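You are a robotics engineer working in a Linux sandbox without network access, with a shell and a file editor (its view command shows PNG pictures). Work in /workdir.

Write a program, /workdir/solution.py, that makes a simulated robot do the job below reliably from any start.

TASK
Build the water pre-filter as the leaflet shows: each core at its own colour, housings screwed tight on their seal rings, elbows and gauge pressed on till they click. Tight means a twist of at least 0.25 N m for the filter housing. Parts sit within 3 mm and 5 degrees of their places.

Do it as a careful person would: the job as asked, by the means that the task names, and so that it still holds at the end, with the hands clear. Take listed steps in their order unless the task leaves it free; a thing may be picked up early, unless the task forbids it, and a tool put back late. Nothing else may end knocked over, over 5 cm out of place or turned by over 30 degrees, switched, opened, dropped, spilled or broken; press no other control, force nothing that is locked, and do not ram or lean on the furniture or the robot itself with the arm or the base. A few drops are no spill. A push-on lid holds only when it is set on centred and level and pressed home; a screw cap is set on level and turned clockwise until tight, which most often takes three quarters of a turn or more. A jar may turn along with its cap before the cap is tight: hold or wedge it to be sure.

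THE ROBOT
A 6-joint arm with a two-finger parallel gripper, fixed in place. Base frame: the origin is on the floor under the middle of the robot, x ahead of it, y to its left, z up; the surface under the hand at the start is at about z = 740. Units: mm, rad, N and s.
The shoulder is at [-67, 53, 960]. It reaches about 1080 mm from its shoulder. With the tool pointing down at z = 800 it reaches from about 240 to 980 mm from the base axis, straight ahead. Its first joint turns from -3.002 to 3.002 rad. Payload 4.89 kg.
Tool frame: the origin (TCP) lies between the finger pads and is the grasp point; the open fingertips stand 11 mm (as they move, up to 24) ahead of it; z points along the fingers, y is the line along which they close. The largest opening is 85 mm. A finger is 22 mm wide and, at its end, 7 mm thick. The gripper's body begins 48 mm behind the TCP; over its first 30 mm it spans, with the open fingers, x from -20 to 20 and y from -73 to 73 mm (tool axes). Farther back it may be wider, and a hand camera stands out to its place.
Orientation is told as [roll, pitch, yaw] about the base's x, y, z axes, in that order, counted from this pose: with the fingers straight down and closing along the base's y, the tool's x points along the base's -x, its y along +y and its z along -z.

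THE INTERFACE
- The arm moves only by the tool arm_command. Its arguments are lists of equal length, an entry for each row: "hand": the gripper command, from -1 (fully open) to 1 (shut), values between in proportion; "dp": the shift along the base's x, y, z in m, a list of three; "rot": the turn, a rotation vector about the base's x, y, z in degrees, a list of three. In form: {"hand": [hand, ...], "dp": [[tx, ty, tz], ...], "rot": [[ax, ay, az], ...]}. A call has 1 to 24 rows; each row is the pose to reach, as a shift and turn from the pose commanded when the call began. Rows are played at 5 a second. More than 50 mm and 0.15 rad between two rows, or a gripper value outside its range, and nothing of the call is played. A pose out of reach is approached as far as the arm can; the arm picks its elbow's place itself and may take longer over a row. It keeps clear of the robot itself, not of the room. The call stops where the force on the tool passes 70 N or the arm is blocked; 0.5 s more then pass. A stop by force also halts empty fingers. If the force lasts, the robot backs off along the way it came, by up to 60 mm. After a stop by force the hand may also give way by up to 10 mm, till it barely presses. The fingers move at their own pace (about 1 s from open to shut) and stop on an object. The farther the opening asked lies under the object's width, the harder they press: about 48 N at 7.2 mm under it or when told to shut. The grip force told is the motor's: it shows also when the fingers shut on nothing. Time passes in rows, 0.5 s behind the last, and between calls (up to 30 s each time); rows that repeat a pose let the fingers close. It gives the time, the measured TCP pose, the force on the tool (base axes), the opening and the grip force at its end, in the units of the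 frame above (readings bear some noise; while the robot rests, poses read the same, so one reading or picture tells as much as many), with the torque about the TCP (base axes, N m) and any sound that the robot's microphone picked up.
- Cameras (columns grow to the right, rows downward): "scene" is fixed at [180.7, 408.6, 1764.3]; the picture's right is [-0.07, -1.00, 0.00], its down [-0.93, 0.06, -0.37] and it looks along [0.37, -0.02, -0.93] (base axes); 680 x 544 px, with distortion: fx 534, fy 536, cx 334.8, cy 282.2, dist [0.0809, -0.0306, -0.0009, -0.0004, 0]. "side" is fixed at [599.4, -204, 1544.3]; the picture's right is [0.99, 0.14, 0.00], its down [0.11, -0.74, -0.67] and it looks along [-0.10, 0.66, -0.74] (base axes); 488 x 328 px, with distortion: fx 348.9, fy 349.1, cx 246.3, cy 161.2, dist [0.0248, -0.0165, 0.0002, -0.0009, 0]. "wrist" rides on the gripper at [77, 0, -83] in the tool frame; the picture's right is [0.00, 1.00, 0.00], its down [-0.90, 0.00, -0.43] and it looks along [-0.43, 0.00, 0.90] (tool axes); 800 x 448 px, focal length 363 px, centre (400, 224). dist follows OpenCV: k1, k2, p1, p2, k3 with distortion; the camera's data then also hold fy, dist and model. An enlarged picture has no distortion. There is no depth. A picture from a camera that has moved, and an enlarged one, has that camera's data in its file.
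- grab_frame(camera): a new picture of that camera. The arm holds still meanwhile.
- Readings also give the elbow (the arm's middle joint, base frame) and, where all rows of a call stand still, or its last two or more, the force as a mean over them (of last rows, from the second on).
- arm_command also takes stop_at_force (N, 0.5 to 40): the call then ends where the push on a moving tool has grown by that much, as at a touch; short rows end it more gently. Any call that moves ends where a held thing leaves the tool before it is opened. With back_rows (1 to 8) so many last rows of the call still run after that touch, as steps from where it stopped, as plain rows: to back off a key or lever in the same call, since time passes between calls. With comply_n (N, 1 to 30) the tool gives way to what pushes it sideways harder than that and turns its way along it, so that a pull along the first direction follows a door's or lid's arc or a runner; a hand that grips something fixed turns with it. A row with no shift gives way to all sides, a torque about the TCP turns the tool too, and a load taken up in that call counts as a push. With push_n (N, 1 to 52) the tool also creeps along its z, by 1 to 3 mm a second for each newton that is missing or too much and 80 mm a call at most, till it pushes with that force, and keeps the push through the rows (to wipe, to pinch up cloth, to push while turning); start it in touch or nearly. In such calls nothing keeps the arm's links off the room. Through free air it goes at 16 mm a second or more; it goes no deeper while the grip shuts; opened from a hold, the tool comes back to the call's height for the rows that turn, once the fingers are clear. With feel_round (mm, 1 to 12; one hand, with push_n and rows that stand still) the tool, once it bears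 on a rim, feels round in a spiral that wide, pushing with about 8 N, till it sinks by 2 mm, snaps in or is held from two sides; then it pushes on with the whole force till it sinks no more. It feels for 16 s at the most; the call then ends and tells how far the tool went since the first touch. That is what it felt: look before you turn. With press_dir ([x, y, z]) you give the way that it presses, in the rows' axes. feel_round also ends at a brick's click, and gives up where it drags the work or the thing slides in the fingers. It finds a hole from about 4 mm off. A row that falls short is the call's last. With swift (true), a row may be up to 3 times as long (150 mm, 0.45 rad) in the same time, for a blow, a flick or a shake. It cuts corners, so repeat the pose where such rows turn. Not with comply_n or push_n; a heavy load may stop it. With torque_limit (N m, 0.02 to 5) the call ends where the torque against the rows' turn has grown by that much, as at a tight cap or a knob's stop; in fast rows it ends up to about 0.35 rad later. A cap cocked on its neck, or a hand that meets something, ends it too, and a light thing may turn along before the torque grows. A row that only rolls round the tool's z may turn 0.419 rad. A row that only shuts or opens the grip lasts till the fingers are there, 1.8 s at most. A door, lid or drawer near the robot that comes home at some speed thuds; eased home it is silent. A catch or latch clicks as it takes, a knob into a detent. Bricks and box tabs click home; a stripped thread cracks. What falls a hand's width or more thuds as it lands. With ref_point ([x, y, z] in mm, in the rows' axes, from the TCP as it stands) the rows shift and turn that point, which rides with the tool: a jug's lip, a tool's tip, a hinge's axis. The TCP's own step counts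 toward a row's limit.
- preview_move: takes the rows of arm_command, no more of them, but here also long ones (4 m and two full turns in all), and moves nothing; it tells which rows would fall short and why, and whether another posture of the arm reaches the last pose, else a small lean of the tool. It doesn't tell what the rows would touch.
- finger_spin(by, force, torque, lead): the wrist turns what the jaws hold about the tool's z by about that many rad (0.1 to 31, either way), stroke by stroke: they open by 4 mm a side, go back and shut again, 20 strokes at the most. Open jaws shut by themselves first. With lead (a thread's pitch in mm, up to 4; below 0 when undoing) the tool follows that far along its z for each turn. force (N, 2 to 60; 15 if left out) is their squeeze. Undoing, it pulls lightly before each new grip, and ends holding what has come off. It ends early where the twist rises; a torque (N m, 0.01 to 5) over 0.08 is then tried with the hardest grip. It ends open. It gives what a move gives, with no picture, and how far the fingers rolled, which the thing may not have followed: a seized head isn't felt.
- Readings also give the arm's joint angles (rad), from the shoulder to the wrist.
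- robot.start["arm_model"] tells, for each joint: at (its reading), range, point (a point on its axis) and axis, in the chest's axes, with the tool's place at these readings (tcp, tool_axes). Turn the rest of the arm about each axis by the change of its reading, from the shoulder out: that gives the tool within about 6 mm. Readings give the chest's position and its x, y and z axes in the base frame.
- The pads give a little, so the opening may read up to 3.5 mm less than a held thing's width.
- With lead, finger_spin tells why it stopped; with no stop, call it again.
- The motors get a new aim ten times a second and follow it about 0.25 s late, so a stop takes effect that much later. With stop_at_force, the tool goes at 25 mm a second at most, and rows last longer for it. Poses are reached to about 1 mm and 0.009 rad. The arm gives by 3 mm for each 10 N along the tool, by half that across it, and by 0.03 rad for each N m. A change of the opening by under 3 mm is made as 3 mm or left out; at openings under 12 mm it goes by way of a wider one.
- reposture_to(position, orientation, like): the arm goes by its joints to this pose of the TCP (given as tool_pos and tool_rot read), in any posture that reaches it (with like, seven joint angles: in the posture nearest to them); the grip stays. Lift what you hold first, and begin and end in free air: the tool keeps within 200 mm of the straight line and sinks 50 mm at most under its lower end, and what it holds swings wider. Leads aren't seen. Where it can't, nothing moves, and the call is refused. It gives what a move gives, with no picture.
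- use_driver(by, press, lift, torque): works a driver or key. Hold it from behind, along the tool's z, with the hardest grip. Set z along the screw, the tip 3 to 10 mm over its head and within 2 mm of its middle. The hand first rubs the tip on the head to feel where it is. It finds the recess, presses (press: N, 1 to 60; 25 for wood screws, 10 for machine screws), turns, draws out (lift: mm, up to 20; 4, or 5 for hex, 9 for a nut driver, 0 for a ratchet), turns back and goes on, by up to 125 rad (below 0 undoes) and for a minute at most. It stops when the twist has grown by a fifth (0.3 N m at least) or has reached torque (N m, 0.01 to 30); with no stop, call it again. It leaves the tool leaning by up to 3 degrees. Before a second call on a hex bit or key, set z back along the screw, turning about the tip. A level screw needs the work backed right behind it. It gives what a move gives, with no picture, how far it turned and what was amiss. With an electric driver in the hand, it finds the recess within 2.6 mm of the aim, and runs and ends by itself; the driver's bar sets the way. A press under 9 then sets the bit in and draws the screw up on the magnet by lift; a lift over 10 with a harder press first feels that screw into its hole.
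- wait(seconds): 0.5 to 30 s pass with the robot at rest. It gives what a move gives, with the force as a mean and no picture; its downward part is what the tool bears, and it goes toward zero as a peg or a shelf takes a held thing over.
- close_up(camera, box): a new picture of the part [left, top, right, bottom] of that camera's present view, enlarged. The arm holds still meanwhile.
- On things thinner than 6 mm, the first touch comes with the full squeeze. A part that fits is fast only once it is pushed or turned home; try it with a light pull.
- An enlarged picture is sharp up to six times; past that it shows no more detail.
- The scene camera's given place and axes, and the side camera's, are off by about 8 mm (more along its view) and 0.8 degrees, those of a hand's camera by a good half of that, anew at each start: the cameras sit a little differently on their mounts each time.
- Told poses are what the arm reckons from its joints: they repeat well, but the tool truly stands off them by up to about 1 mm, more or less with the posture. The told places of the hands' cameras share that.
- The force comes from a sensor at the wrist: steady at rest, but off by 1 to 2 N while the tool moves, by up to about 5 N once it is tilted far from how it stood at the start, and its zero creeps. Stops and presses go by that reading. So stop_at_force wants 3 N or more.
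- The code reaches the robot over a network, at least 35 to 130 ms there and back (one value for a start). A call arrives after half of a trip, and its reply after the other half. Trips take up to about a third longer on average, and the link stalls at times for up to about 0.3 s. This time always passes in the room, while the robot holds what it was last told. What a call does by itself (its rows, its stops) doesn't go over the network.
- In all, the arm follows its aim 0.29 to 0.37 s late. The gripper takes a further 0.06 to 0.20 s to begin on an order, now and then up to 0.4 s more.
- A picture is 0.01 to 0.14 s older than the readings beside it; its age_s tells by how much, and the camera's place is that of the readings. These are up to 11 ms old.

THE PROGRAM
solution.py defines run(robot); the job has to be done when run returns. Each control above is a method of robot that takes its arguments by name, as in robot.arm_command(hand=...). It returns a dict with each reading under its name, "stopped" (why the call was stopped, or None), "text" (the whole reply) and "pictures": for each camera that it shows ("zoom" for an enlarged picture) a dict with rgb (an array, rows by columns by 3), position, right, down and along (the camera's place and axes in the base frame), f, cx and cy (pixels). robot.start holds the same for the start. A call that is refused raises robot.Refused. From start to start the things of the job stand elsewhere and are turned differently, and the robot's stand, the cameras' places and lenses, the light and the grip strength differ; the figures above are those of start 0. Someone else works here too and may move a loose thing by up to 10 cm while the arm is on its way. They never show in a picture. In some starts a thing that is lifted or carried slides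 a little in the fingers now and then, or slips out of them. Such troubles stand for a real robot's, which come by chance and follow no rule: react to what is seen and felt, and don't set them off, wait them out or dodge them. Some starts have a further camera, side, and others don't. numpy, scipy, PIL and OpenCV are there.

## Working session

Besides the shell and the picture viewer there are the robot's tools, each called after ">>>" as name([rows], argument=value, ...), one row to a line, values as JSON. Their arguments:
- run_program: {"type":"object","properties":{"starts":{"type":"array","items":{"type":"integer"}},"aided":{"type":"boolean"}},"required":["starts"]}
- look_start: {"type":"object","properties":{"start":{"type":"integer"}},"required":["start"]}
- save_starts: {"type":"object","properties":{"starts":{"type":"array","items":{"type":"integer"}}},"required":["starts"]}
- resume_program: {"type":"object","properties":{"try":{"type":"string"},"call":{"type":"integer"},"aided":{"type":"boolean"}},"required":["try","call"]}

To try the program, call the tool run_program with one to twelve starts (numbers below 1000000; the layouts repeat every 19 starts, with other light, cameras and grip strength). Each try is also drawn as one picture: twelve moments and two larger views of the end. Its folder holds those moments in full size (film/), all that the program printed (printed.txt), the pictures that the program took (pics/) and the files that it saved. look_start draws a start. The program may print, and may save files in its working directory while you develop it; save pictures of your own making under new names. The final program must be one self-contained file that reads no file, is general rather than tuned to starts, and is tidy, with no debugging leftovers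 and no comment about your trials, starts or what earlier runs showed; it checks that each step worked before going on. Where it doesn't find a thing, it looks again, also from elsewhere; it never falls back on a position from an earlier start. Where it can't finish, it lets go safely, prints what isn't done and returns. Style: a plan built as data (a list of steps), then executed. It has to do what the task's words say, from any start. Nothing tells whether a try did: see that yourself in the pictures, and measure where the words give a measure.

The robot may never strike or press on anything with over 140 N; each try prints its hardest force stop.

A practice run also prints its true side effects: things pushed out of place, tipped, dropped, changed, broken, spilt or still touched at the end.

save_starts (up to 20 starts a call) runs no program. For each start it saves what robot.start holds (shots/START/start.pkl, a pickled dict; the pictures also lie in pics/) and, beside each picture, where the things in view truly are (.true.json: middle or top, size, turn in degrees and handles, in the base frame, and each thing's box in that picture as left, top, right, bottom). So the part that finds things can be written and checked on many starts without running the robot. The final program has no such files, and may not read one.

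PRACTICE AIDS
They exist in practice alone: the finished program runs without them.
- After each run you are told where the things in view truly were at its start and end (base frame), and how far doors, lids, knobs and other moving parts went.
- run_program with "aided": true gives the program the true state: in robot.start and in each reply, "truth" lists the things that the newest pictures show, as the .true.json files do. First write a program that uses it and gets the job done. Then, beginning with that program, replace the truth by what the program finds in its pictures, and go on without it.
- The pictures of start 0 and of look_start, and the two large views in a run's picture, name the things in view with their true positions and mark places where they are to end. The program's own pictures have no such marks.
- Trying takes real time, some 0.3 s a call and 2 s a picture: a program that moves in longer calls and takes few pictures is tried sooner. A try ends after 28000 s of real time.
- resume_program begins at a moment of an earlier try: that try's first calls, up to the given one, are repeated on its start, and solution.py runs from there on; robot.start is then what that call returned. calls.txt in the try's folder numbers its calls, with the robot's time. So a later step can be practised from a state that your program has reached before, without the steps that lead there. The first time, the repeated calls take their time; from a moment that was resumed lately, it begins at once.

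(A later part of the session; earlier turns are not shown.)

```bash
cd /workdir; sed -n 300,325p src/f_job.py; cat src/a_head.py src/b_shapes.py src/e_cell.py src/g_plan.py
```

```text
        if gripped.pos[2] - self.held.pos[2] > max(kind.depth / 2, 8):
            self.let_go()
            raise Trouble("the part has slid too far down in the fingers")

    def reach_past(self, ring):
        """Draws a ring aside till the fingers are clear of its slats, and reaches down past it. Gives its new pose."""
        arm, start = self.arm, self.arm.pose.pos
        arm.glide(Pose(arm.aim.pos + 11 * heading(azimuth(start - ring.pos)), arm.aim.rot), 2.0, stop_at_force=4)
        if arm.lower(7):
            arm.ease_off(0.7)
        return Pose(ring.pos + at_height(arm.pose.pos - start, 0), ring.rot)

    def holds(self, kind):
        return self.arm.grips() and abs(self.arm.opening - kind.width) < 3.6

    def check_grip(self, kind):
        if not self.holds(kind):
            raise Trouble("the part is not in the fingers")

    def check_held(self, kind):
        """Sees how the part sits in the fingers now."""
        self.check_grip(kind)
        held = self.eyes.in_fingers(kind, self.held)
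        if held is None:
            raise Trouble("the part is not seen in the fingers")
        self.held = held
"""Builds the water pre-filter: rings, cores, housings, elbows and gauge go onto the manifold.

Lengths are in mm, angles in degrees, forces in N and twists in N m. Every part is found by
fitting its outline to camera pictures: on its tray, again in the fingers, and at last in its place.
"""
import copy
import math
from collections import defaultdict
from dataclasses import dataclass, field, replace
from functools import cached_property

import cv2
import numpy as np
from scipy.ndimage import maximum_filter, minimum_filter
from scipy.optimize import least_squares
from scipy.spatial.transform import Rotation

TABLE = 740.0
UP = np.array([0.0, 0.0, 1.0])


class Trouble(Exception):
    """A step did not work."""


def wrap(angle):
    return (angle + 180.0) % 360.0 - 180.0


def heading(yaw):
    return np.array([math.cos(math.radians(yaw)), math.sin(math.radians(yaw)), 0.0])


def azimuth(point):
    return math.degrees(math.atan2(point[1], point[0]))


def about_z(yaw):
    return Rotation.from_euler("z", yaw, degrees=True)


def at_height(point, z):
    return np.array([point[0], point[1], z], float)


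def apart(a, b):
    """The level distance between two points."""
    return math.hypot(a[0] - b[0], a[1] - b[1])


@dataclass
class Pose:
    pos: np.ndarray
    rot: Rotation

    def __call__(self, points):
        return self.rot.apply(np.array(points, float)) + self.pos

    def __mul__(self, other):
        return Pose(self(other.pos), self.rot * other.rot)

    def inverse(self):
        return Pose(-self.rot.inv().apply(self.pos), self.rot.inv())

    def moved(self, change, pivot=(0, 0, 0)):
        """Shifted by change[:3] and turned by change[3:] about a point of its own."""
        rot = Rotation.from_rotvec(change[3:6], degrees=True) * self.rot
        return Pose(self(pivot) + change[:3] - rot.apply(np.array(pivot, float)), rot)

    def raised(self, by):
        return Pose(self.pos + by * UP, self.rot)

    def at(self, z):
        return Pose(at_height(self.pos, z), self.rot)

    @property
    def axis(self):
        return self.rot.apply(UP)

    @property
    def yaw(self):
        """The turn about the vertical that, followed by the lean, gives the orientation."""
        _, _, z, w = self.rot.as_quat()
        return wrap(2 * math.degrees(math.atan2(z, w)))

    @property
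    def lean(self):
        return self.rot * about_z(-self.yaw)

    @property
    def tilt(self):
        return math.degrees(self.lean.magnitude())


def upright(pos, yaw=0.0):
    return Pose(np.array(pos, float), about_z(yaw))


# ---------------------------------------------------------------------------- shapes

# The colour that rises from the inside of an edge to its outside, as weights of red, green, blue.
ANY, UNSURE = (0.0, 0.0, 0.0), (np.nan,) * 3
BLUER, LESS_BLUE, LESS_RED = (-1.0, 0.0, 1.0), (1.5, 0.0, -1.5), (-1.0, 1.0, 0.0)
LIGHTER, DARKER = (0.33, 0.33, 0.33), (-0.33, -0.33, -0.33)


def circle(radius, z, x=0.0, y=0.0, count=48):
    angles = np.arange(count) * 2 * np.pi / count
    return np.column_stack([x + radius * np.cos(angles), y + radius * np.sin(angles), np.full(count, z)])


def lathe(profile, x=0.0, y=0.0):
    """The points of a turned solid, from pairs of radius and height."""
    return np.vstack([circle(radius, z, x, y) for radius, z in profile])


def box(xs, ys, zs):
    return np.array([(x, y, z) for x in xs for y in ys for z in zs], float)


@dataclass
class Shape:
    """Convex solids and flat marks, each as (points, colour change at its edge)."""
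    solids: list
    marks: list = field(default_factory=list)
    spacing: float = 1.5
    rough: "Shape" = None   # a plainer, round shape by which it is found first
    twins: tuple = ()       # the turns after which it looks much the same

    @cached_property
    def points(self):
        return np.vstack([points for points, _ in self.solids + self.marks])

    @property
    def height(self):
        return self.points[:, 2].max()

    @property
    def middle(self):
        return UP * self.height / 2

    def lying(self, tilt, roll):
        """The pose of the shape when it has fallen over, with its middle above the origin."""
        rot = Rotation.from_euler("zy", [roll, tilt], degrees=True)
        return Pose(-at_height(rot.apply(self.middle), rot.apply(self.points)[:, 2].min()), rot)

    def placed(self, pose):
        return [pose(points) for points, _ in self.solids]


BOSSES = {"white": -82.0, "orange": 0.0, "black": 82.0}
NIPPLES = {"IN": (-143.0, 0.0), "OUT": (143.0, 0.0), "GAUGE": (-138.0, -46.0)}
LABEL_Y, DECK = -49.0, 22.0
RING_SEAT, HOUSING_SEAT, BOSS_TOP, SPIGOT_TOP = 34.0, 39.0, 48.0, 68.0
NIPPLE_SEAT, NIPPLE_TOP = 28.0, 42.0

MANIFOLD = Shape(
    [(lathe(profile, x, y), BLUER) for x, y in NIPPLES.values()
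     for profile in ([(11, 22), (11, 27), (10, 28)], [(4.7, 28), (4.7, 41.3), (4.0, 42)])],
    [(box((x - 25, x + 25), (LABEL_Y - 11, LABEL_Y + 11), [DECK]), BLUER) for x in BOSSES.values()], 2.0)
THREAD = lathe([(23.2, 34), (23.2, 48)])
BOSS_SOLIDS = [points + [x, 0, 0] for x in BOSSES.values()
               for points in (lathe([(33, 22), (33, 32)]), THREAD, lathe([(5.8, 48), (5.8, 68)]))]
RING = Shape([(lathe([(27.3, 0), (28.1, 1.3), (28.1, 4.1), (27.3, 5.4)]), LESS_RED)])
CORE = Shape([(lathe([(17.2, 0), (17.9, 0.7), (17.9, 3.2)]), ANY),
              (lathe([(17.4, 3.2), (17.4, 81)]), ANY),
              (lathe([(17.9, 81), (17.9, 84.1), (17.2, 84.8)]), ANY)], [(circle(6.6, 84), LIGHTER)])
HOUSING = Shape([(lathe([(29, 0), (29, 16)]), LESS_BLUE), (lathe([(28.5, 20), (28.5, 88)]), LESS_BLUE),
                 (lathe([(26.8, 16), (27.1, 95.5), (24.9, 100)]), LESS_BLUE)], spacing=2.0)
COLLET = lathe([(8.1, 0), (8.8, 0.7), (8.8, 3.4)])
ELBOW = Shape([(COLLET, ANY),
               (lathe([(9, 3.4), (9.8, 4.2), (9.8, 14.8), (9, 16.3)]), ANY),
               (lathe([(9, 14.8), (9, 30.2), (8.25, 32.4), (7.4, 33.4)]), ANY),
               (lathe([(8.5, 0), (8.5, 18), (7.8, 18.75)])[:, [0, 2, 1]] + 25 * UP, ANY),
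               (lathe([(6.8, 18.75), (6.8, 21.3), (6.1, 22)])[:, [0, 2, 1]] + 25 * UP, ANY)], spacing=0.8)
TICKS = [about_z(90 + 27 * i).apply(box((12.5, 15.7), (-0.4, 0.4), [36])) for i in range(-5, 5)]
NEEDLE = about_z(-135).apply(box((3, 15.6), (-0.4, 0.4), [36]))
DIAL = (circle(17.5, 36), DARKER)
GAUGE = Shape([(COLLET, ANY), (lathe([(9, 3.4), (9.8, 4.2), (9.8, 20.6)]), ANY),
               (lathe([(18.9, 20.6), (18.9, 34)]), ANY), (lathe([(19.9, 33), (19.9, 36)]), UNSURE)],
              [(mark, LIGHTER) for mark in TICKS + [NEEDLE, circle(1.75, 36)]], 0.5,
              Shape([], [DIAL, (circle(1.75, 36), LIGHTER)]), (-54, -27, 27, 54))

# The ways in which a part lies when it has fallen over: what is seen of it then, its tilt and its roll.
FALLEN_ELBOW = Shape(ELBOW.solids[1:4], [(collet, LESS_BLUE) for collet, _ in ELBOW.solids[::4]], 1.0)
FALLEN_GAUGE = Shape([(points, ANY) for points, _ in GAUGE.solids[1:]], [(COLLET, LESS_BLUE)], 1.0)
CORE_FALLS = [(replace(CORE, marks=[]), 90, 0)]
HOUSING_FALLS = [(HOUSING, 90, 0)]
ELBOW_FALLS = [(FALLEN_ELBOW, *fall) for fall in ((90, 0), (90, 180), (90, 90), (180, 0))]
GAUGE_FALLS = [(replace(FALLEN_GAUGE, marks=FALLEN_GAUGE.marks + [DIAL]), 68, 0),
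               (FALLEN_GAUGE, 92, 0), (FALLEN_GAUGE, 180, 0)]



# ---------------------------------------------------------------------------- looking

# How far a fitted pose may stray from what is expected: shifts along and turns about x, y, z.
LEVEL = (12, 12, 0.5, 0.1, 0.1, 5)
STANDING = (5, 5, 2, 0.5, 0.5, 10)
LEANING = (12, 12, 12, 10, 10, 10)
# How far from its outline edges are looked for, round by round, when a part may lean.
WIDE = (5, 2.5, 1.2, 0.7, 0.7)


class Eyes:
    """Takes pictures, finds parts in them and keeps track of the manifold."""

    def __init__(self, arm, picture):
        self.arm = arm
        self.lens = View(picture)
        self.camera = arm.pose.inverse() * self.lens.told
        self.mount = np.zeros(6)
        self.manifold = None
        self.mounted = []   # the solids of the parts that are on the manifold, in its frame

    def look(self, at=None):
        """A picture from the wrist, enlarged around some points if they are given."""
        if at is None:
            picture = self.arm.call("grab_frame", camera="wrist")["pictures"]["wrist"]
        else:
            self.lens.told = self.arm.pose * self.camera
            self.lens.set_mount(self.mount)
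            pixels, size = self.lens.project(at), self.lens.size
            half = size / 2 * np.clip((np.ptp(pixels, axis=0) / size).max(), 0.17, 1)
            middle = np.clip((pixels.min(0) + pixels.max(0)) / 2, half, size - half)
            frame = [int(round(edge)) for edge in (*(middle - half), *(middle + half))]
            picture = self.arm.call("close_up", camera="wrist", box=frame)["pictures"]["zoom"]
        view = View(picture, self.mount)
        self.arm.pose = view.told * self.camera.inverse()
        return view.behind(self.arm.fingers())

    def look_at(self, shape, pose, margin):
        points = pose(shape.points[::7])
        return self.look(np.vstack([points + shift for shift in circle(margin + 3, 0, count=4)]))

    def behind_mounted(self, view, manifold, bosses=BOSS_SOLIDS):
        return view.behind([manifold(points) for points in [*bosses, *self.mounted]])

    def match_manifold(self, view, guess, radius):
        """Updates the place of the manifold if it is seen near a guess."""
        view = self.behind_mounted(view, guess)
        place, support = fit(MANIFOLD, slide(MANIFOLD, guess, view, radius, (0, -2, 2, -4, 4)), [view], LEVEL)
        if support > 0.65:
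            self.manifold = upright(at_height(place.pos, TABLE), place.yaw)
        return support > 0.65

    def follow_manifold(self, view):
        """Updates the place of the manifold if it is seen anywhere in a view."""
        return self.match_manifold(view, self.manifold, 5) or self.find_manifold_moved(view, 0)

    def find_manifold_moved(self, view, distance):
        """Updates the place of the manifold if it is seen at least some distance from where it was."""
        rough = find_manifold([view], self.manifold)
        moved = rough is not None and apart(rough.pos, self.manifold.pos) >= distance
        return moved and self.match_manifold(view, rough, 14)

    def calibrate(self):
        """Finds how the wrist camera truly sits, from views of the manifold with the wrist turned."""
        views, places = [], []
        for wrist, x, z in ((-135, -60, 210), (-45, 60, 150), (45, 60, 210), (135, -60, 150)):
            middle = self.manifold((x, -35, DECK))
            yaw = self.arm.bearing(middle) + wrist
            ahead = -CAMERA[0] - 0.3 * (z + CAMERA[2] - DECK)
            self.arm.travel(hand_pose(at_height(middle + ahead * heading(yaw), TABLE + z), yaw), TABLE + z)
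            view = self.look()
            rough = find_manifold([view])
            if rough is None:
                return False
            view = self.behind_mounted(view, rough)
            rough = slide(MANIFOLD, rough, view, 14, (-4, -2, 0, 2, 4), range(-18, 19, 6))
            place, support = fit(MANIFOLD, rough, [view], (12, 12, 12, 1, 1, 5), (5, 2.5, 1.2, 1))
            if support < 0.5:
                return False
            self.manifold = upright(at_height(place.pos, TABLE), place.yaw)
            views.append(view)
            places.append(place.pos)
        origin = self.manifold.pos
        turns = np.vstack([np.hstack([np.eye(3)[:, :2], -view.axes]) for view in views])
        guess = np.linalg.lstsq(turns, (np.array(places) - origin).ravel(), rcond=None)[0]
        mount = self.mount + np.append(guess[2:], np.zeros(3))
        for view in views:
            view.set_mount(mount)
        start = upright(origin + at_height(guess, 0), self.manifold.yaw)
        place, support = fit(MANIFOLD, start, views, (12, 12, 0.01, 0.01, 0.01, 5), (4, 2, 1, 1), mount)
        if support > 0.8:
            self.mount, self.manifold = mount, place
        return support > 0.8

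    def recognise(self, step, guess, radius, yaws=(0.0,)):
        """The pose of a step's part if it stands near a guess, else None."""
        kind = step.kind
        view = self.look_at(kind.shape, guess, radius)
        part, support = locate(kind, guess, view, radius, yaws)
        if support > kind.support and (step.colour is None or core_colour(view, part) == step.colour):
            return part
        return None

    def in_fingers(self, kind, held):
        """The pose of a held part in the hand's frame, or None if it is not seen. It may have slid or swung."""
        view = self.look_at(kind.shape, self.arm.pose * held, 10).relative_to(self.arm.pose)
        best, support = fit_twins(kind.shape, held, view, (2, 2, 2, kind.sway, kind.sway, 6))
        needed = support + 0.22
        if support < kind.support + 0.2:
            yaws = range(-24, 25, 4) if kind.is_fitting else (0,)
            shifts = [(3, swing) for swing in (0, -8, 8, -16, 16)] + [(drop, 0) for drop in np.arange(8, kind.depth, 5)]
            for drop, swing in shifts:
                swung = slide(kind.shape, hand_pose((0, 0, -drop), 0, swing) * held, view, 12, yaws)
                other, other_support = fit_twins(kind.shape, swung, view, (6, 6, 6, 2 * kind.sway, 4, 6))
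                if other_support > max(support, needed):
                    best, support = other, other_support
        return best if support > kind.support - 0.1 else None


def best_of(fits):
    return max(fits, key=lambda found: found[1])


def fit_twins(shape, start, view, slack):
    """A fit of a shape; the turns at which it looks much the same are tried too."""
    first = fit(shape, start, [view], slack)
    return best_of([first] + [fit(shape, first[0] * upright((0, 0, 0), turn), [view], slack) for turn in shape.twins])


def locate(kind, guess, view, radius, yaws):
    """The pose of a part near a guess, and the share of its outline that is seen."""
    if not kind.may_lean:
        return fit_twins(kind.shape, slide(kind.shape, guess, view, radius, yaws), view, STANDING)
    start = slide(kind.shape, guess, view, radius)
    best = fit(kind.shape, start, [view], LEANING, WIDE)
    for lean in circle(20, 0, count=6):
        if best[1] < 0.9:
            start = slide(kind.shape, upright(guess.pos).moved(np.append(np.zeros(3), lean)), view, radius + 8)
            best = best_of([best, fit(kind.shape, start, [view], LEANING, WIDE)])
    return best


def locate_lying(kind, spot, views):
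    """The pose of a part that has fallen over near a spot, and the share of its outline that is seen."""
    guesses = [(shape, upright(at_height(spot, TABLE + 2), yaw) * shape.lying(tilt, roll))
               for shape, tilt, roll in kind.falls for yaw in range(0, 360, 15)]
    return best_of(fit(shape, slide(shape, guess, view, 20 + shape.height / 4), views, LEANING, WIDE)
                   for shape, guess in guesses for view in views)


def footing(view, ring, direction):
    """How well one side of a ring suits the fingers: bare ground beyond it, and the slats under it running across."""
    def standing_out(points):
        blue = blueness(view.sample(view.project(ring.pos + about_z(direction).apply(points))))
        return np.maximum(abs(blue - ground) - 0.04, 0).mean()

    ground = np.median(blueness(view.sample(view.project(ring.pos + circle(37, 0)))))
    slats = box((-16, -14, 14, 16), range(-15, 16, 3), [0])
    return standing_out(slats) - 4 * standing_out(box(range(32, 70, 2), range(-16, 17, 4), [0]))


def core_colour(view, core):
    """The colour of a core's side, judged against its white cap."""
    facing = azimuth(core.inverse()(view.origin))
    side = [17.4 * heading(facing + turn) + UP * z for turn in (-30, -10, 10, 30) for z in (25, 40, 55)]
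    ratio = (view.colour(core(side)) + 5) / (view.colour(core(circle(12, 85))) + 5)
    return "orange" if ratio[2] < 0.55 * ratio[0] else "black" if ratio.mean() < 0.45 else "white"


# ---------------------------------------------------------------------------- the plan

LABEL_SIDE = (90, 65, 115)
PLAN = (
    [Step(f"seal ring at the {colour} label", RINGS, (x, 0), RING_SEAT, Builder.put_ring, Builder.settle, LABEL_SIDE)
     for colour, x in BOSSES.items()]
    + [Step(f"{colour} core", CORES, (x, 0), BOSS_TOP, Builder.put_core, Builder.settle, LABEL_SIDE, colour)
       for colour, x in BOSSES.items()]
    + [Step(f"housing over the {colour} core", HOUSINGS, (x, 0), HOUSING_SEAT, Builder.put_housing, Builder.screw,
            LABEL_SIDE) for colour, x in BOSSES.items()]
    + [Step(name, kind, NIPPLES[port], NIPPLE_SEAT, Builder.put_fitting, Builder.settle, hand_turns)
       for name, kind, port, hand_turns in (("elbow at IN", ELBOWS, "IN", (0, 20, -20)),
                                            ("elbow at OUT", ELBOWS, "OUT", (180, 160, 200)),
                                            ("pressure gauge", GAUGES, "GAUGE", (65, 85, 45)))])


def run(robot):
    builder = Builder(robot)
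    to_do = list(PLAN)
    try:
        builder.prepare()
        while to_do:
            builder.do(to_do[0])
            print("Done:", to_do.pop(0).name)
    except Trouble as trouble:
        print(f"Stopped, as {trouble}. Not done: {', '.join(step.name for step in to_do)}.")
    try:
        builder.let_go()
        builder.arm.rise(SURVEY_HEIGHT)
    except Trouble as trouble:
        print(f"The hand is not clear, as {trouble}.")
```

```bash
cd /workdir; cat src/c_vision.py
```

```text
# ---------------------------------------------------------------------------- vision

class View:
    """A picture, the place of its camera, and the parts of it where things are known to be hidden."""

    def __init__(self, picture, mount=(0.0,) * 6):
        self.rgb = picture["rgb"].astype(np.float32)
        self.smooth = cv2.GaussianBlur(self.rgb, (0, 0), 0.8)
        axes = np.column_stack([picture["right"], picture["down"], picture["along"]])
        self.told = Pose(np.array(picture["position"], float), Rotation.from_matrix(axes))
        self.focal = np.array([picture["f"], picture.get("fy", picture["f"])])
        self.centre = np.array([picture["cx"], picture["cy"]]) - 0.5
        self.dist = picture.get("dist")
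        self.size = np.array(self.rgb.shape[1::-1])
        self.cover = np.zeros(self.rgb.shape[:2], np.uint8)
        self.set_mount(mount)

    def set_mount(self, mount):
        """Corrects the told place of the camera by a shift and a turn in its own axes."""
        camera = self.told * upright((0, 0, 0)).moved(np.array(mount))
        self.origin, self.axes = camera.pos, camera.rot.as_matrix()

    def project(self, points):
        local = (np.asarray(points, float) - self.origin) @ self.axes
        flat = local[..., :2] / np.maximum(local[..., 2:], 5.0)
        if self.dist is not None:
            r2 = np.minimum((flat ** 2).sum(-1, keepdims=True), 1.5)
            flat = flat * (1 + self.dist[0] * r2 + self.dist[1] * r2 ** 2)
        return flat * self.focal + self.centre

    def scale(self, point):
        """Pixels for each mm at a point."""
        return self.focal[0] / max((point - self.origin) @ self.axes[:, 2], 5.0)

    def inside(self, pixels, margin=0.0):
        return ((pixels >= margin) & (pixels <= self.size - 1 - margin)).all(-1)

    def behind(self, solids):
        """The same view, in which some more solids hide things."""
        view = copy.copy(self)
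        view.cover = self.cover.copy()
        for points in solids:
            hull = cv2.convexHull(np.clip(np.round(self.project(points)), -5000, 5000).astype(np.int32))
            cv2.fillConvexPoly(view.cover, hull, 1)
            cv2.polylines(view.cover, [hull], True, 1, 4)
        return view

    def relative_to(self, pose):
        """The same view, for points that are given in the frame of a pose."""
        view = copy.copy(self)
        view.origin, view.axes = pose.inverse()(self.origin), pose.rot.inv().as_matrix() @ self.axes
        return view

    def sees(self, pixels):
        cells = np.clip(np.round(pixels).astype(int), 0, self.size - 1)
        return self.inside(pixels, 2) & (self.cover[cells[..., 1], cells[..., 0]] == 0)

    def sample(self, pixels, image=None):
        flat = pixels.reshape(-1, pixels.shape[-2], 2).astype(np.float32)
        image = self.smooth if image is None else image
        values = cv2.remap(image, flat, None, cv2.INTER_LINEAR, borderMode=cv2.BORDER_REPLICATE)
        return values.reshape(pixels.shape[:-1] + (3,))

    def colour(self, points):
        return np.median(self.sample(self.project(points)), axis=0)

    def plan(self, grid, z):
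        """The picture laid flat onto a grid of level points at one height, and where it is valid."""
        pixels = self.project(grid + UP * z)
        return self.sample(pixels), self.sees(pixels)

    def grid(self, step):
        """Level points that cover what the picture shows of the table within the arm's reach."""
        corners = (box((0, self.size[0]), (0, self.size[1]), [0])[:, :2] - self.centre) / self.focal
        rays = np.column_stack([corners, np.ones(4)]) @ self.axes.T
        hits = self.origin + rays * (self.origin[2] - TABLE) / np.maximum(-rays[:, 2:], 0.3)
        low, high = np.clip(hits.min(0) - 60, -1100, 900), np.clip(hits.max(0) + 60, -900, 1100)
        xs, ys = np.meshgrid(np.arange(low[0], high[0], step), np.arange(low[1], high[1], step))
        return np.dstack([xs, ys, np.zeros_like(xs)])


def contour(shape, pose, view):
    """The visible edge points of a shape, with their outward directions and colour changes."""
    step = max(shape.spacing * view.scale(pose(shape.middle)), 1.5)
    edges, hulls = [], []
    for points, cue in shape.solids + shape.marks:
        pixels = view.project(pose(points))
        order = cv2.convexHull(pixels.astype(np.float32), returnPoints=False)[:, 0]
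        order = np.append(order, order[0])
        sides = np.diff(pixels[order], axis=0)
        lengths = np.maximum(np.linalg.norm(sides, axis=1), 1e-6)
        normals = sides[:, ::-1] * [1, -1] / lengths[:, None]
        along = np.append(0, np.cumsum(lengths))
        stops = np.linspace(0, along[-1], int(np.clip(along[-1] / step, 6, 400)), endpoint=False) + 0.01
        side = np.minimum(np.searchsorted(along, stops) - 1, len(sides) - 1)
        edge = np.column_stack([np.interp(stops, along, points[order, axis]) for axis in range(3)])
        edges.append(np.hstack([edge, normals[side], np.tile(cue, (len(edge), 1))]))
        hulls.append((normals, (normals * pixels[order[:-1]]).sum(1)))
    owners = np.repeat(np.arange(len(edges)), [len(edge) for edge in edges])
    edges = np.vstack(edges)
    pixels = view.project(pose(edges[:, :3]))
    seen = view.sees(pixels) & np.isfinite(edges[:, 5])
    for index, (normals, offsets) in enumerate(hulls[:len(shape.solids)]):
        seen &= (owners == index) | (owners >= len(shape.solids)) | ((pixels @ normals.T - offsets).max(1) > 1)
    return edges[seen, :3], edges[seen, 3:5], edges[seen, 5:]


def contrast(inner, outer, cues):
    """How much the colour changes the expected way across an edge, relative to the light there."""
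    change = outer - inner
    rise = np.where(cues.any(-1), (change * cues).sum(-1), np.linalg.norm(change, axis=-1) * 0.58)
    return rise / ((inner + outer).mean(-1) / 2 + 25)


def find_edges(view, pixels, normals, cues, reach):
    """The best edge along each normal, within a reach in pixels."""
    offsets = np.arange(-math.ceil(reach) - 2, math.ceil(reach) + 2.1, 0.5)
    values = view.sample(pixels[:, None] + normals[:, None] * offsets[:, None])
    rise = contrast(values[:, :-6], values[:, 6:], cues[:, None])
    linear = rise * ((values[:, :-6] + values[:, 6:]).mean(-1) / 2 + 25)
    offsets = offsets[4:-4]
    peaks = (linear[:, 1:-1] >= linear[:, :-2]) & (linear[:, 1:-1] > linear[:, 2:]) & (rise[:, 1:-1] > 0.05)
    merit = peaks * np.sqrt(np.clip(rise[:, 1:-1], 0, 0.5)) * np.exp(-0.5 * (offsets / reach) ** 2)
    best, rows = merit.argmax(1), np.arange(len(pixels))
    before, peak, after = (linear[rows, best + i] for i in range(3))
    fine = np.clip(0.25 * (before - after) / np.minimum(before - 2 * peak + after, -1e-6), -0.5, 0.5)
    return pixels + normals * (offsets[best] + fine)[:, None], merit[rows, best] > 0


def slide(shape, pose, view, radius, yaws=(0.0,), lifts=(0.0,)):
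    """The pose nearby, on a coarse grid, at which the outline meets most edges."""
    if shape.rough:
        pose, radius = slide(shape.rough, pose, view, radius), 2.0
    middle = pose(shape.middle)
    scale = view.scale(middle)
    step = max(radius / 14, 1.0 / scale, 0.4)
    image = cv2.GaussianBlur(view.rgb, (0, 0), max(0.5 * step * scale, 0.8))
    ticks = np.arange(-math.ceil(radius / step), math.ceil(radius / step) + 1) * step
    shifts = box(ticks, ticks, [0])
    moves = view.project(middle + shifts) - view.project(middle)
    best, best_merit = pose, 0.0
    for yaw in yaws:
        for lift in lifts:
            trial = pose.moved(np.array([0, 0, lift, 0, 0, yaw]))
            points, normals, cues = contour(replace(shape, spacing=2 * shape.spacing), trial, view)
            if len(points) < 8:
                continue
            pixels, across = view.project(trial(points)) + moves[:, None], normals * step * scale
            rise = contrast(view.sample(pixels - across, image), view.sample(pixels + across, image), cues)
            merit = (np.tanh(np.maximum(rise, 0) / 0.25) * view.inside(pixels)).mean(1)
            if merit.max() > best_merit:
                best, best_merit = Pose(trial.pos + shifts[merit.argmax()], trial.rot), merit.max()
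    return best


def fit(shape, pose, views, slack, reaches=(2.5, 1.2, 0.7, 0.7), mount=None):
    """Pulls a shape onto the edges in some views; slack is how far its six coordinates may stray.

    Returns the pose and the share of the outline that lies on edges. A mount, if given, is fitted too.
    """
    slack = np.array(slack, float)
    if mount is not None:
        slack = np.append(slack, [10, 10, 10, 1, 1, 1])
    change, support, pivot = np.zeros(len(slack)), 0.0, shape.middle
    first_mount = None if mount is None else mount.copy()

    def misses(scaled):
        placed = pose.moved(scaled * slack, pivot)
        if mount is not None:
            mount[:] = first_mount + (scaled * slack)[6:]
            for view in views:
                view.set_mount(mount)
        return np.concatenate([((view.project(placed(points)) - edges) * normals).sum(1) / unit
                               for view, points, normals, edges, unit in matches])

    def costs(scaled):
        miss = misses(scaled)
        return np.append(np.sign(miss) * np.sqrt(np.log1p(miss ** 2)) * 0.5, scaled)

    for reach in reaches:
        placed, matches, total = pose.moved(change * slack, pivot), [], 0
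        for view in views:
            points, normals, cues = contour(shape, placed, view)
            if len(points) == 0:
                continue
            pixel_reach = max(reach * view.scale(placed(points).mean(0)), 1.5)
            edges, good = find_edges(view, view.project(placed(points)), normals, cues, pixel_reach)
            matches.append((view, points[good], normals[good], edges[good], pixel_reach / 3))
            total += len(points)
        if sum(len(match[1]) for match in matches) < 12:
            return pose, 0.0
        matches = [match for match in matches if len(match[1])]
        change = least_squares(costs, change, method="lm", xtol=1e-4, ftol=1e-4, max_nfev=150).x
        support = (np.abs(misses(change)) < 2).sum() / max(total, 30)
    return pose.moved(change * slack, pivot), support


def whiteness(rgb):
    return np.log(rgb.min(-1) + 10)


def blueness(rgb):
    return (rgb[..., 2] - rgb[..., 0]) / (rgb[..., 2] + rgb[..., 0] + 20)


def warmth(rgb):
    return (rgb[..., 1] - rgb[..., 2]) / (rgb[..., 1] + rgb[..., 2] + 20)


def redness(rgb):
    """The red of the seal rings, spread a little so that a leaning one still covers a circle."""
    red = (rgb[..., 0] - rgb[..., 1]) / (rgb[..., 0] + rgb[..., 1] + 20) - warmth(rgb)
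    return maximum_filter(np.clip(red, 0, 0.3), 3)


def tint(rgb):
    """The blue of clear plastic; the deep blue of the manifold does not count."""
    blue = blueness(rgb)
    return np.where(blue > 0.35, -1, blue)


def find_manifold(views, last=None):
    """The rough pose of the manifold in the view that shows it best, or None. It is turned much like the last."""
    yaws = range(0, 360, 5) if last is None else last.yaw + np.arange(-60, 61, 5)
    merit, pose = max((likeliest_manifold(view, yaws) for view in views), key=lambda found: found[0])
    return pose if merit > 0.35 else None


def likeliest_manifold(view, yaws):
    """The merit and the pose of the best match for the manifold's blue body and its three labels."""
    step = 4.0
    grid = view.grid(step)
    rgb, valid = view.plan(grid, TABLE + DECK)
    blue = np.clip((blueness(rgb) - 0.18) / 0.12, 0, 1) * valid
    orange = np.clip((-blueness(rgb) - 0.35) / 0.15, 0, 1) * valid
    deck_light = np.median(rgb[blue > 0.9].max(-1)) if (blue > 0.9).any() else 255
    light = np.clip(np.log((rgb.max(-1) + 10) / (deck_light + 10)), -0.5, 0.3) * (1 - blue) * valid
    ticks = np.arange(-50, 51) * step
    cells = np.dstack(np.meshgrid(ticks, ticks) + (np.zeros((101, 101)),)).reshape(-1, 3)
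    best = (0.0, None)
    for yaw in yaws:
        x, y, _ = about_z(-yaw).apply(cells).T.reshape(3, 101, 101)
        labels = [(abs(x - at) < 23) & (abs(y - LABEL_Y) < 10) for at in BOSSES.values()]
        body = (abs(x) < 156) & (abs(y + 11) < 50) & ~np.any(labels, axis=0)
        rim = (abs(x) < 185) & (abs(y + 11) < 85) & ~((abs(x) < 165) & (abs(y + 11) < 65))
        white, middle, black, body, rim = (mask / mask.sum() for mask in labels + [body, rim])
        merit = sum(cv2.filter2D(image.astype(np.float32), -1, kernel.astype(np.float32),
                                 borderType=cv2.BORDER_CONSTANT) for image, kernel in
                    [(blue, body - rim - 0.1 * (white + middle + black)), (orange, 0.2 * middle),
                     (light, 0.25 * (white - black))])
        if merit.max() > best[0]:
            best = (merit.max(), upright(grid.reshape(-1, 3)[merit.argmax()] + UP * TABLE, yaw))
    return best


def spots(view, signature, count):
    """Likely places of a part, best first: where its colour stands out from the surroundings.

    A signature lists the colour, circles (radius, height) on the part, groups of circles off it
    with the share of each group that must be clear, and the least contrast.
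    """
    channel, on, offs, least = signature
    step = 2.0
    grid = view.grid(step)
    plans = {}

    def probes(circles):
        found = []
        for radius, z in circles:
            if z not in plans:
                rgb, valid = view.plan(grid, TABLE + z)
                plans[z] = np.where(valid, cv2.blur(channel(rgb), (2, 2)), np.nan)
            shifts = np.round(circle(radius, 0, count=12)[:, 1::-1] / step).astype(int)
            found += [np.roll(plans[z], shift, axis=(0, 1)) for shift in shifts]
        return np.array(found)

    def ranked(values, share):
        return np.sort(values, axis=0)[int(share * (len(values) - 1))]

    merit = ranked(np.nan_to_num(probes(on), nan=-9), 0.2)
    merit -= np.max([ranked(np.nan_to_num(probes(circles), nan=9), share) for circles, share in offs], axis=0)
    return summits(grid, cv2.GaussianBlur(np.maximum(merit, 0), (0, 0), 0.8), least)[:count]


def changes(before, after, size):
    """The places where something of about a size has come or gone between two pictures, the plainest first."""
    step = 3.0
    grid = after.grid(step)
    (old, _), (new, valid) = (view.plan(grid, TABLE + 15) for view in (before, after))
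    old = old * np.median((new[valid] + 1) / (old[valid] + 1))
    alike = np.clip(new, minimum_filter(old, (3, 3, 1)), maximum_filter(old, (3, 3, 1)))
    change = np.clip(contrast(alike, new, np.array(ANY)) - 0.03, 0, 0.1) * valid
    return summits(grid, cv2.GaussianBlur(change, (0, 0), size / 4 / step), 0.008)


def summits(grid, merit, least):
    """The points of a grid at which a merit peaks, the highest first."""
    peaks = (merit == maximum_filter(merit, 15)) & (merit > least)
    return list(grid[peaks][np.argsort(-merit[peaks])])
```

```bash
cd /workdir; cat src/d_arm.py; cat dev/x_dbg.py
```

```text
# ---------------------------------------------------------------------------- arm

# A hand pose is unturned when the fingers point down and close along y; the camera then sits at -x.
CAMERA = np.array([-77.0, 0.0, 83.0])
FULL_OPENING = 85.0
WRIST_RANGE = 171.0
ARM_SPAN, WRIST_LINK, HAND_LENGTH = 815.0, 100.0, 242.0
CREEP = 0.4
GIVE = 0.4


def hand_pose(pos, yaw, pitch=0.0):
    return Pose(np.array(pos, float), Rotation.from_euler("yz", [pitch, yaw], degrees=True))


def tip_length(opening):
    """How far the fingertips stand ahead of the grasp point."""
    return float(np.interp(opening, [7, 28, 40, 56, 70, 85], [24.1, 23.4, 22.2, 19.7, 16.3, 11.0]))


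def finger_solids(opening):
    """Convex solids around the pads and their links, in the hand's frame."""
    half, tip = opening / 2, -tip_length(opening)
    parts = [box((-11, 11), (half, half + 7.5), (tip, tip + 38)),
             box((-8, 8), (half + 7, half + 13.5), (tip + 6, tip + 45)),
             np.vstack([box((-14, 14), (half + 2, half + 18), [tip + 38]), box((-20, 20), (8, half + 36), [50])])]
    return [points * [1, side, 1] for points in parts for side in (-1, 1)]


class Arm:
    """Moves the hand and keeps the latest readings."""

    def __init__(self, robot):
        self.robot = robot
        model = robot.start["arm_model"]
        self.pivot = np.array(model["point"][0]) + robot.start["chest position"]
        self.offset = np.dot(np.subtract(model["tcp"], model["point"][0]), model["axis"][1])
        self.read(robot.start)
        self.aim = self.pose
        self.width = min(self.opening, FULL_OPENING)
        self.clicked = False

    def call(self, control, **arguments):
        """Uses one of the robot's controls, and listens for a click meanwhile."""
        try:
            reply = getattr(self.robot, control)(**arguments)
        except self.robot.Refused as refusal:
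            raise Trouble(f"{control} was refused: {refusal}") from refusal
        self.clicked |= any(sound in str(reply.get("heard")) for sound in ("snap", "click"))
        return reply

    def read(self, reply):
        self.reply = reply
        self.pose = Pose(np.array(reply["tool_pos"], float), Rotation.from_euler("xyz", reply["tool_rot"]))
        self.force = np.array(reply.get("mean force") or reply["ft_force"], float)
        self.twist = reply["ft_torque"][2]
        self.opening = reply["opening"]
        self.squeeze = reply["grasp_force"]
        return reply

    def bearing(self, pos):
        """The hand's yaw at a place when the wrist is in the middle of its range."""
        x, y, _ = pos - self.pivot
        return math.degrees(math.atan2(y, x) - math.asin(self.offset / max(math.hypot(x, y), 200)))

    def wrist(self, pose):
        return wrap(pose.yaw - self.bearing(pose.pos))

    def reaches(self, pose):
        wrist = pose((0, 0, HAND_LENGTH))
        link = np.cross(heading(self.bearing(wrist) + 90), pose.axis)
        return np.linalg.norm(wrist - WRIST_LINK * link / np.linalg.norm(link) - self.pivot) < ARM_SPAN

    def within_reach(self, pose):
        """The pose, with the hand leaning back towards the robot as far as is needed to reach it."""
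        back = Rotation.from_rotvec(-heading(self.bearing(pose.pos) + 90), degrees=True)
        while not self.reaches(pose) and pose.tilt < 35:
            pose = Pose(pose.pos, back * pose.rot)
        return pose

    def play(self, poses, **options):
        """Plays poses as rows and keeps track of the commanded pose. True if the call was stopped."""
        start = self.aim
        reply = self.read(self.call(
            "arm_command", hand=[1 - 2 * self.width / FULL_OPENING] * len(poses),
            dp=[((pose.pos - start.pos) / 1000).tolist() for pose in poses],
            rot=[(pose.rot * start.rot.inv()).as_rotvec(degrees=True).tolist() for pose in poses], **options))
        self.aim = poses[-1]
        stopped = bool(reply["stopped"]) or "out of reach" in reply["text"]
        if reply["stopped"] and "row's line" in reply["text"]:
            way = poses[-1].pos - poses[0].pos if len(poses) > 1 else poses[0].pos - start.pos
            short = np.dot(self.aim.pos - self.pose.pos, way) / max(np.dot(way, way), 1e-6)
            self.aim = Pose(self.aim.pos - short * way, self.aim.rot)
        elif stopped:
            self.aim = self.pose
        return stopped

    def path(self, goal, step, turn=7.0):
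        """Poses on an eased straight line to the goal, along which the wrist stays in its range."""
        start = self.aim
        bearings = [self.bearing(pose.pos) for pose in (start, goal)]
        ends = np.array([[*pose.pos, self.wrist(pose), *about_z(-bearing).apply(pose.lean.as_rotvec(degrees=True))]
                         for pose, bearing in zip((start, goal), bearings)])
        way = ends[1] - ends[0]
        swing = abs(way[3] + wrap(bearings[1] - bearings[0])) + np.linalg.norm(way[4:])
        count = math.ceil(max(np.linalg.norm(way[:3]) / step, swing / turn, 1))
        paces = np.array([1 / 3, 2 / 3] + [1] * (count - 1) + [2 / 3, 1 / 3] if count > 1 and step > 10 else [1] * count)
        poses = []
        for row in ends[0] + np.outer(np.cumsum(paces) / paces.sum(), way):
            lean = Rotation.from_rotvec(row[4:], degrees=True)
            poses.append(Pose(row[:3], about_z(self.bearing(row[:3])) * lean * about_z(row[3])))
        return poses

    def glide(self, goal, step, **options):
        """Goes straight towards a pose. True if it was stopped on the way."""
        poses = self.path(self.within_reach(goal), step)
        poses += poses[-1:] * 2 * (step > 5)
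        return any(self.play(poses[i:i + 24], **options) for i in range(0, len(poses), 24))

    def arrived(self):
        miss = self.pose.inverse() * self.aim
        return np.linalg.norm(miss.pos) < 2 and miss.rot.magnitude() < 0.03

    def move(self, goal, step=36.0):
        """Goes to a pose through free air."""
        for _ in range(3):
            if self.glide(goal, step):
                if "left the tool" not in self.reply["text"]:
                    break
            elif self.arrived() or not self.play([self.aim] * 3) and self.arrived():
                return
            self.aim = self.pose
        raise Trouble(f"the arm did not reach {goal.pos.round()}: {self.reply['stopped'] or 'it fell short'}")

    def rise(self, z, step=36.0):
        if self.aim.pos[2] < z - 0.5:
            self.move(self.aim.at(z), step)

    def travel(self, goal, z):
        """Goes to a pose by way of a safe height."""
        self.rise(z)
        self.move(goal.at(max(z, goal.pos[2])))
        if goal.pos[2] < z - 0.5:
            self.move(goal)

    def approach(self, goal):
        """Goes over a pose, then carefully down to it."""
        self.move(goal.at(max(self.aim.pos[2], goal.pos[2])))
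        if self.aim.pos[2] > goal.pos[2] + 0.1 and self.glide(goal, 5.0, stop_at_force=5):
            raise Trouble("the hand met something on its way down")

    def lower(self, depth, step=CREEP, force=4.0):
        """Goes down by a depth unless something is felt. True if something was."""
        return depth > 0.05 and self.glide(self.aim.raised(-depth), step, stop_at_force=force)

    def centre(self, goal, tolerance=0.4):
        """Brings the measured pose over a goal close by, keeping its height."""
        self.glide(goal.at(self.aim.pos[2]), 2.0)
        for _ in range(3):
            miss = at_height(goal.pos - self.pose.pos, 0)
            if np.linalg.norm(miss) < tolerance:
                break
            self.play([Pose(self.aim.pos + 0.7 * miss, self.aim.rot)] * 2)

    def turn(self, angles, **options):
        """Turns the hand clockwise, by one angle in each row. True if it was stopped."""
        return self.play([Pose(self.aim.pos, about_z(-angle) * self.aim.rot) for angle in np.cumsum(angles)], **options)

    def feel_round(self):
        """Feels for a hole under what the hand holds, with a light push."""
        self.play([self.aim] * 12, push_n=10, press_dir=[0, 0, -1], feel_round=3)
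        self.relax()

    def press(self, force, travel):
        """Presses down ever harder, giving way sideways, until something clicks; then lets up."""
        floor = self.pose.pos[2] - travel
        for _ in range(20):
            if self.clicked or self.force[2] > force or self.pose.pos[2] < floor:
                break
            way = at_height(self.force * GIVE / 3, -2.5)
            if self.play([Pose(self.aim.pos + share * way, self.aim.rot) for share in (0.3, 0.7, 1, 1, 1)]):
                break
        self.relax()

    def relax(self):
        """Takes back any downward push."""
        for _ in range(4):
            if self.force[2] > 1.5:
                self.play([self.aim.raised(GIVE * self.force[2] * share) for share in (0.5, 1, 1, 1)])
        self.aim = self.pose

    def ease_off(self, height):
        self.play([self.aim.raised(height)] * 2)

    def grip(self, width):
        self.width = float(np.clip(width, 0, FULL_OPENING))
        self.play([self.aim])

    def grips(self):
        return self.opening > 2.4 and self.squeeze > 3

    def fingers(self):
        return [self.pose(points) for points in finger_solids(self.opening)]



# ======== DEV ONLY
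import pickle, builtins, traceback, sys, time
_log = open('log.txt', 'w', buffering=1)
def say(*a): builtins.print(*a); print(*a)
def print(*a): builtins.print(*[round(x, 2) if isinstance(x, float) else x for x in a], file=_log)
np.set_printoptions(precision=2, suppress=True, linewidth=170)
_N = [0]; _B = [None]; _calls = [0]
def keep(name, view, extra=None):
    cv2.imwrite(name + '.png', view.rgb[:, :, ::-1].astype(np.uint8))
    d = {k: v for k, v in view.__dict__.items() if k not in ('rgb', 'smooth', 'told', 'cover')}
    d['told'] = (view.told.pos, view.told.rot.as_quat()); d['extra'] = extra; d['cov'] = np.packbits(view.cover)
    pickle.dump(d, open(name + '.vw', 'wb'))
_fit = fit
def fit(shape, pose, views, slack, *a, **k):
    P, s = _fit(shape, pose, views, slack, *a, **k)
    nm = ([n for n, v in globals().items() if v is shape and n.isupper()] + ['X'])[0]; _N[0] += 1
    name = f'f{_N[0]:03d}_{nm}'
    print(f'   {name} {sys._getframe(1).f_code.co_name} sup {s:.2f}', P.pos, 'd', P.pos - pose.pos, f'yaw {P.yaw:.1f} tilt {P.tilt:.1f}')
    keep(name, views[-1], (pose.pos, pose.rot.as_quat(), P.pos, P.rot.as_quat(), s, slack))
    return P, s
_ch = Builder.check_held
def _check_held(self, kind):
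    _ch(self, kind); print('  held', self.held.pos, self.held.rot.as_euler('xyz', degrees=True), 'op', self.arm.opening, self.arm.squeeze)
Builder.check_held = _check_held
_do = Builder.do
def _do2(self, step):
    _B[0] = self; print('==', step.name, 't', self.arm.reply['clock'], 'call', _calls[0]); _do(self, step)
Builder.do = _do2
_T = Trouble.__init__
def _T2(self, *a): _T(self, *a); print('!! TROUBLE', a, 'call', _calls[0])
Trouble.__init__ = _T2
_so = Builder.seen_on
def _so2(self, step):
    p = _so(self, step); print('  on', p and (p.pos, round(p.tilt, 1), round(p.yaw, 1)), 'click', self.arm.clicked); return p
Builder.seen_on = _so2
_rl = Builder.release
def _rl2(self, o):
    if self.held is not None: print('  release foot', self.foot(), 'F', self.arm.force)
    _rl(self, o)
Builder.release = _rl2
_tn = Arm.turn
def _tn2(self, a, **k):
    r = _tn(self, a, **k); p = _B[0].progress; print('screw', p.turned, p.sunk, 'before; now', self.twist, self.force); return r
Arm.turn = _tn2
_sc = Builder.screw
def _sc2(self, step):
    _sc(self, step); print('  screwed', self.progress.turned, self.progress.sunk)
for _s in PLAN:
    if _s.finish is _sc: _s.finish = _sc2
class Spy:
    def __init__(s, r):
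        s.r = r; s.start = r.start; s.Refused = r.Refused; s.last = None
        if 'wrist' not in (r.start.get('pictures') or {}):
            s.start = dict(r.start); s.start['pictures'] = {c: r.grab_frame(camera=c)['pictures'][c] for c in ('wrist', 'scene')}
    def __getattr__(s, n):
        def f(**k):
            o = getattr(s.r, n)(**k); _calls[0] += 1
            if o.get('pictures') and o.get('truth'): s.last = o.get('truth')
            if o.get('stopped') or o.get('heard'):
                print('  #', _calls[0], str(o.get('stopped'))[:70], 'heard', o.get('heard'), o.get('tool_pos'), 'F', o.get('ft_force'), 'op', o.get('opening'))
            return o
        return f
_run = run
def run(robot):
    try: (globals().get('xrun') or _run)(Spy(robot))
    except Exception: say(traceback.format_exc()[-900:])
_rise = Arm.rise
_ul = [0]
def _rise2(self, z, step=36.0):
    _rise(self, z, step)
    f = sys._getframe(1)
    if f.f_code.co_name == 'pick' and step == 8: print('  weight', f.f_locals['unloaded'] - self.force[2])
Arm.rise = _rise2
```

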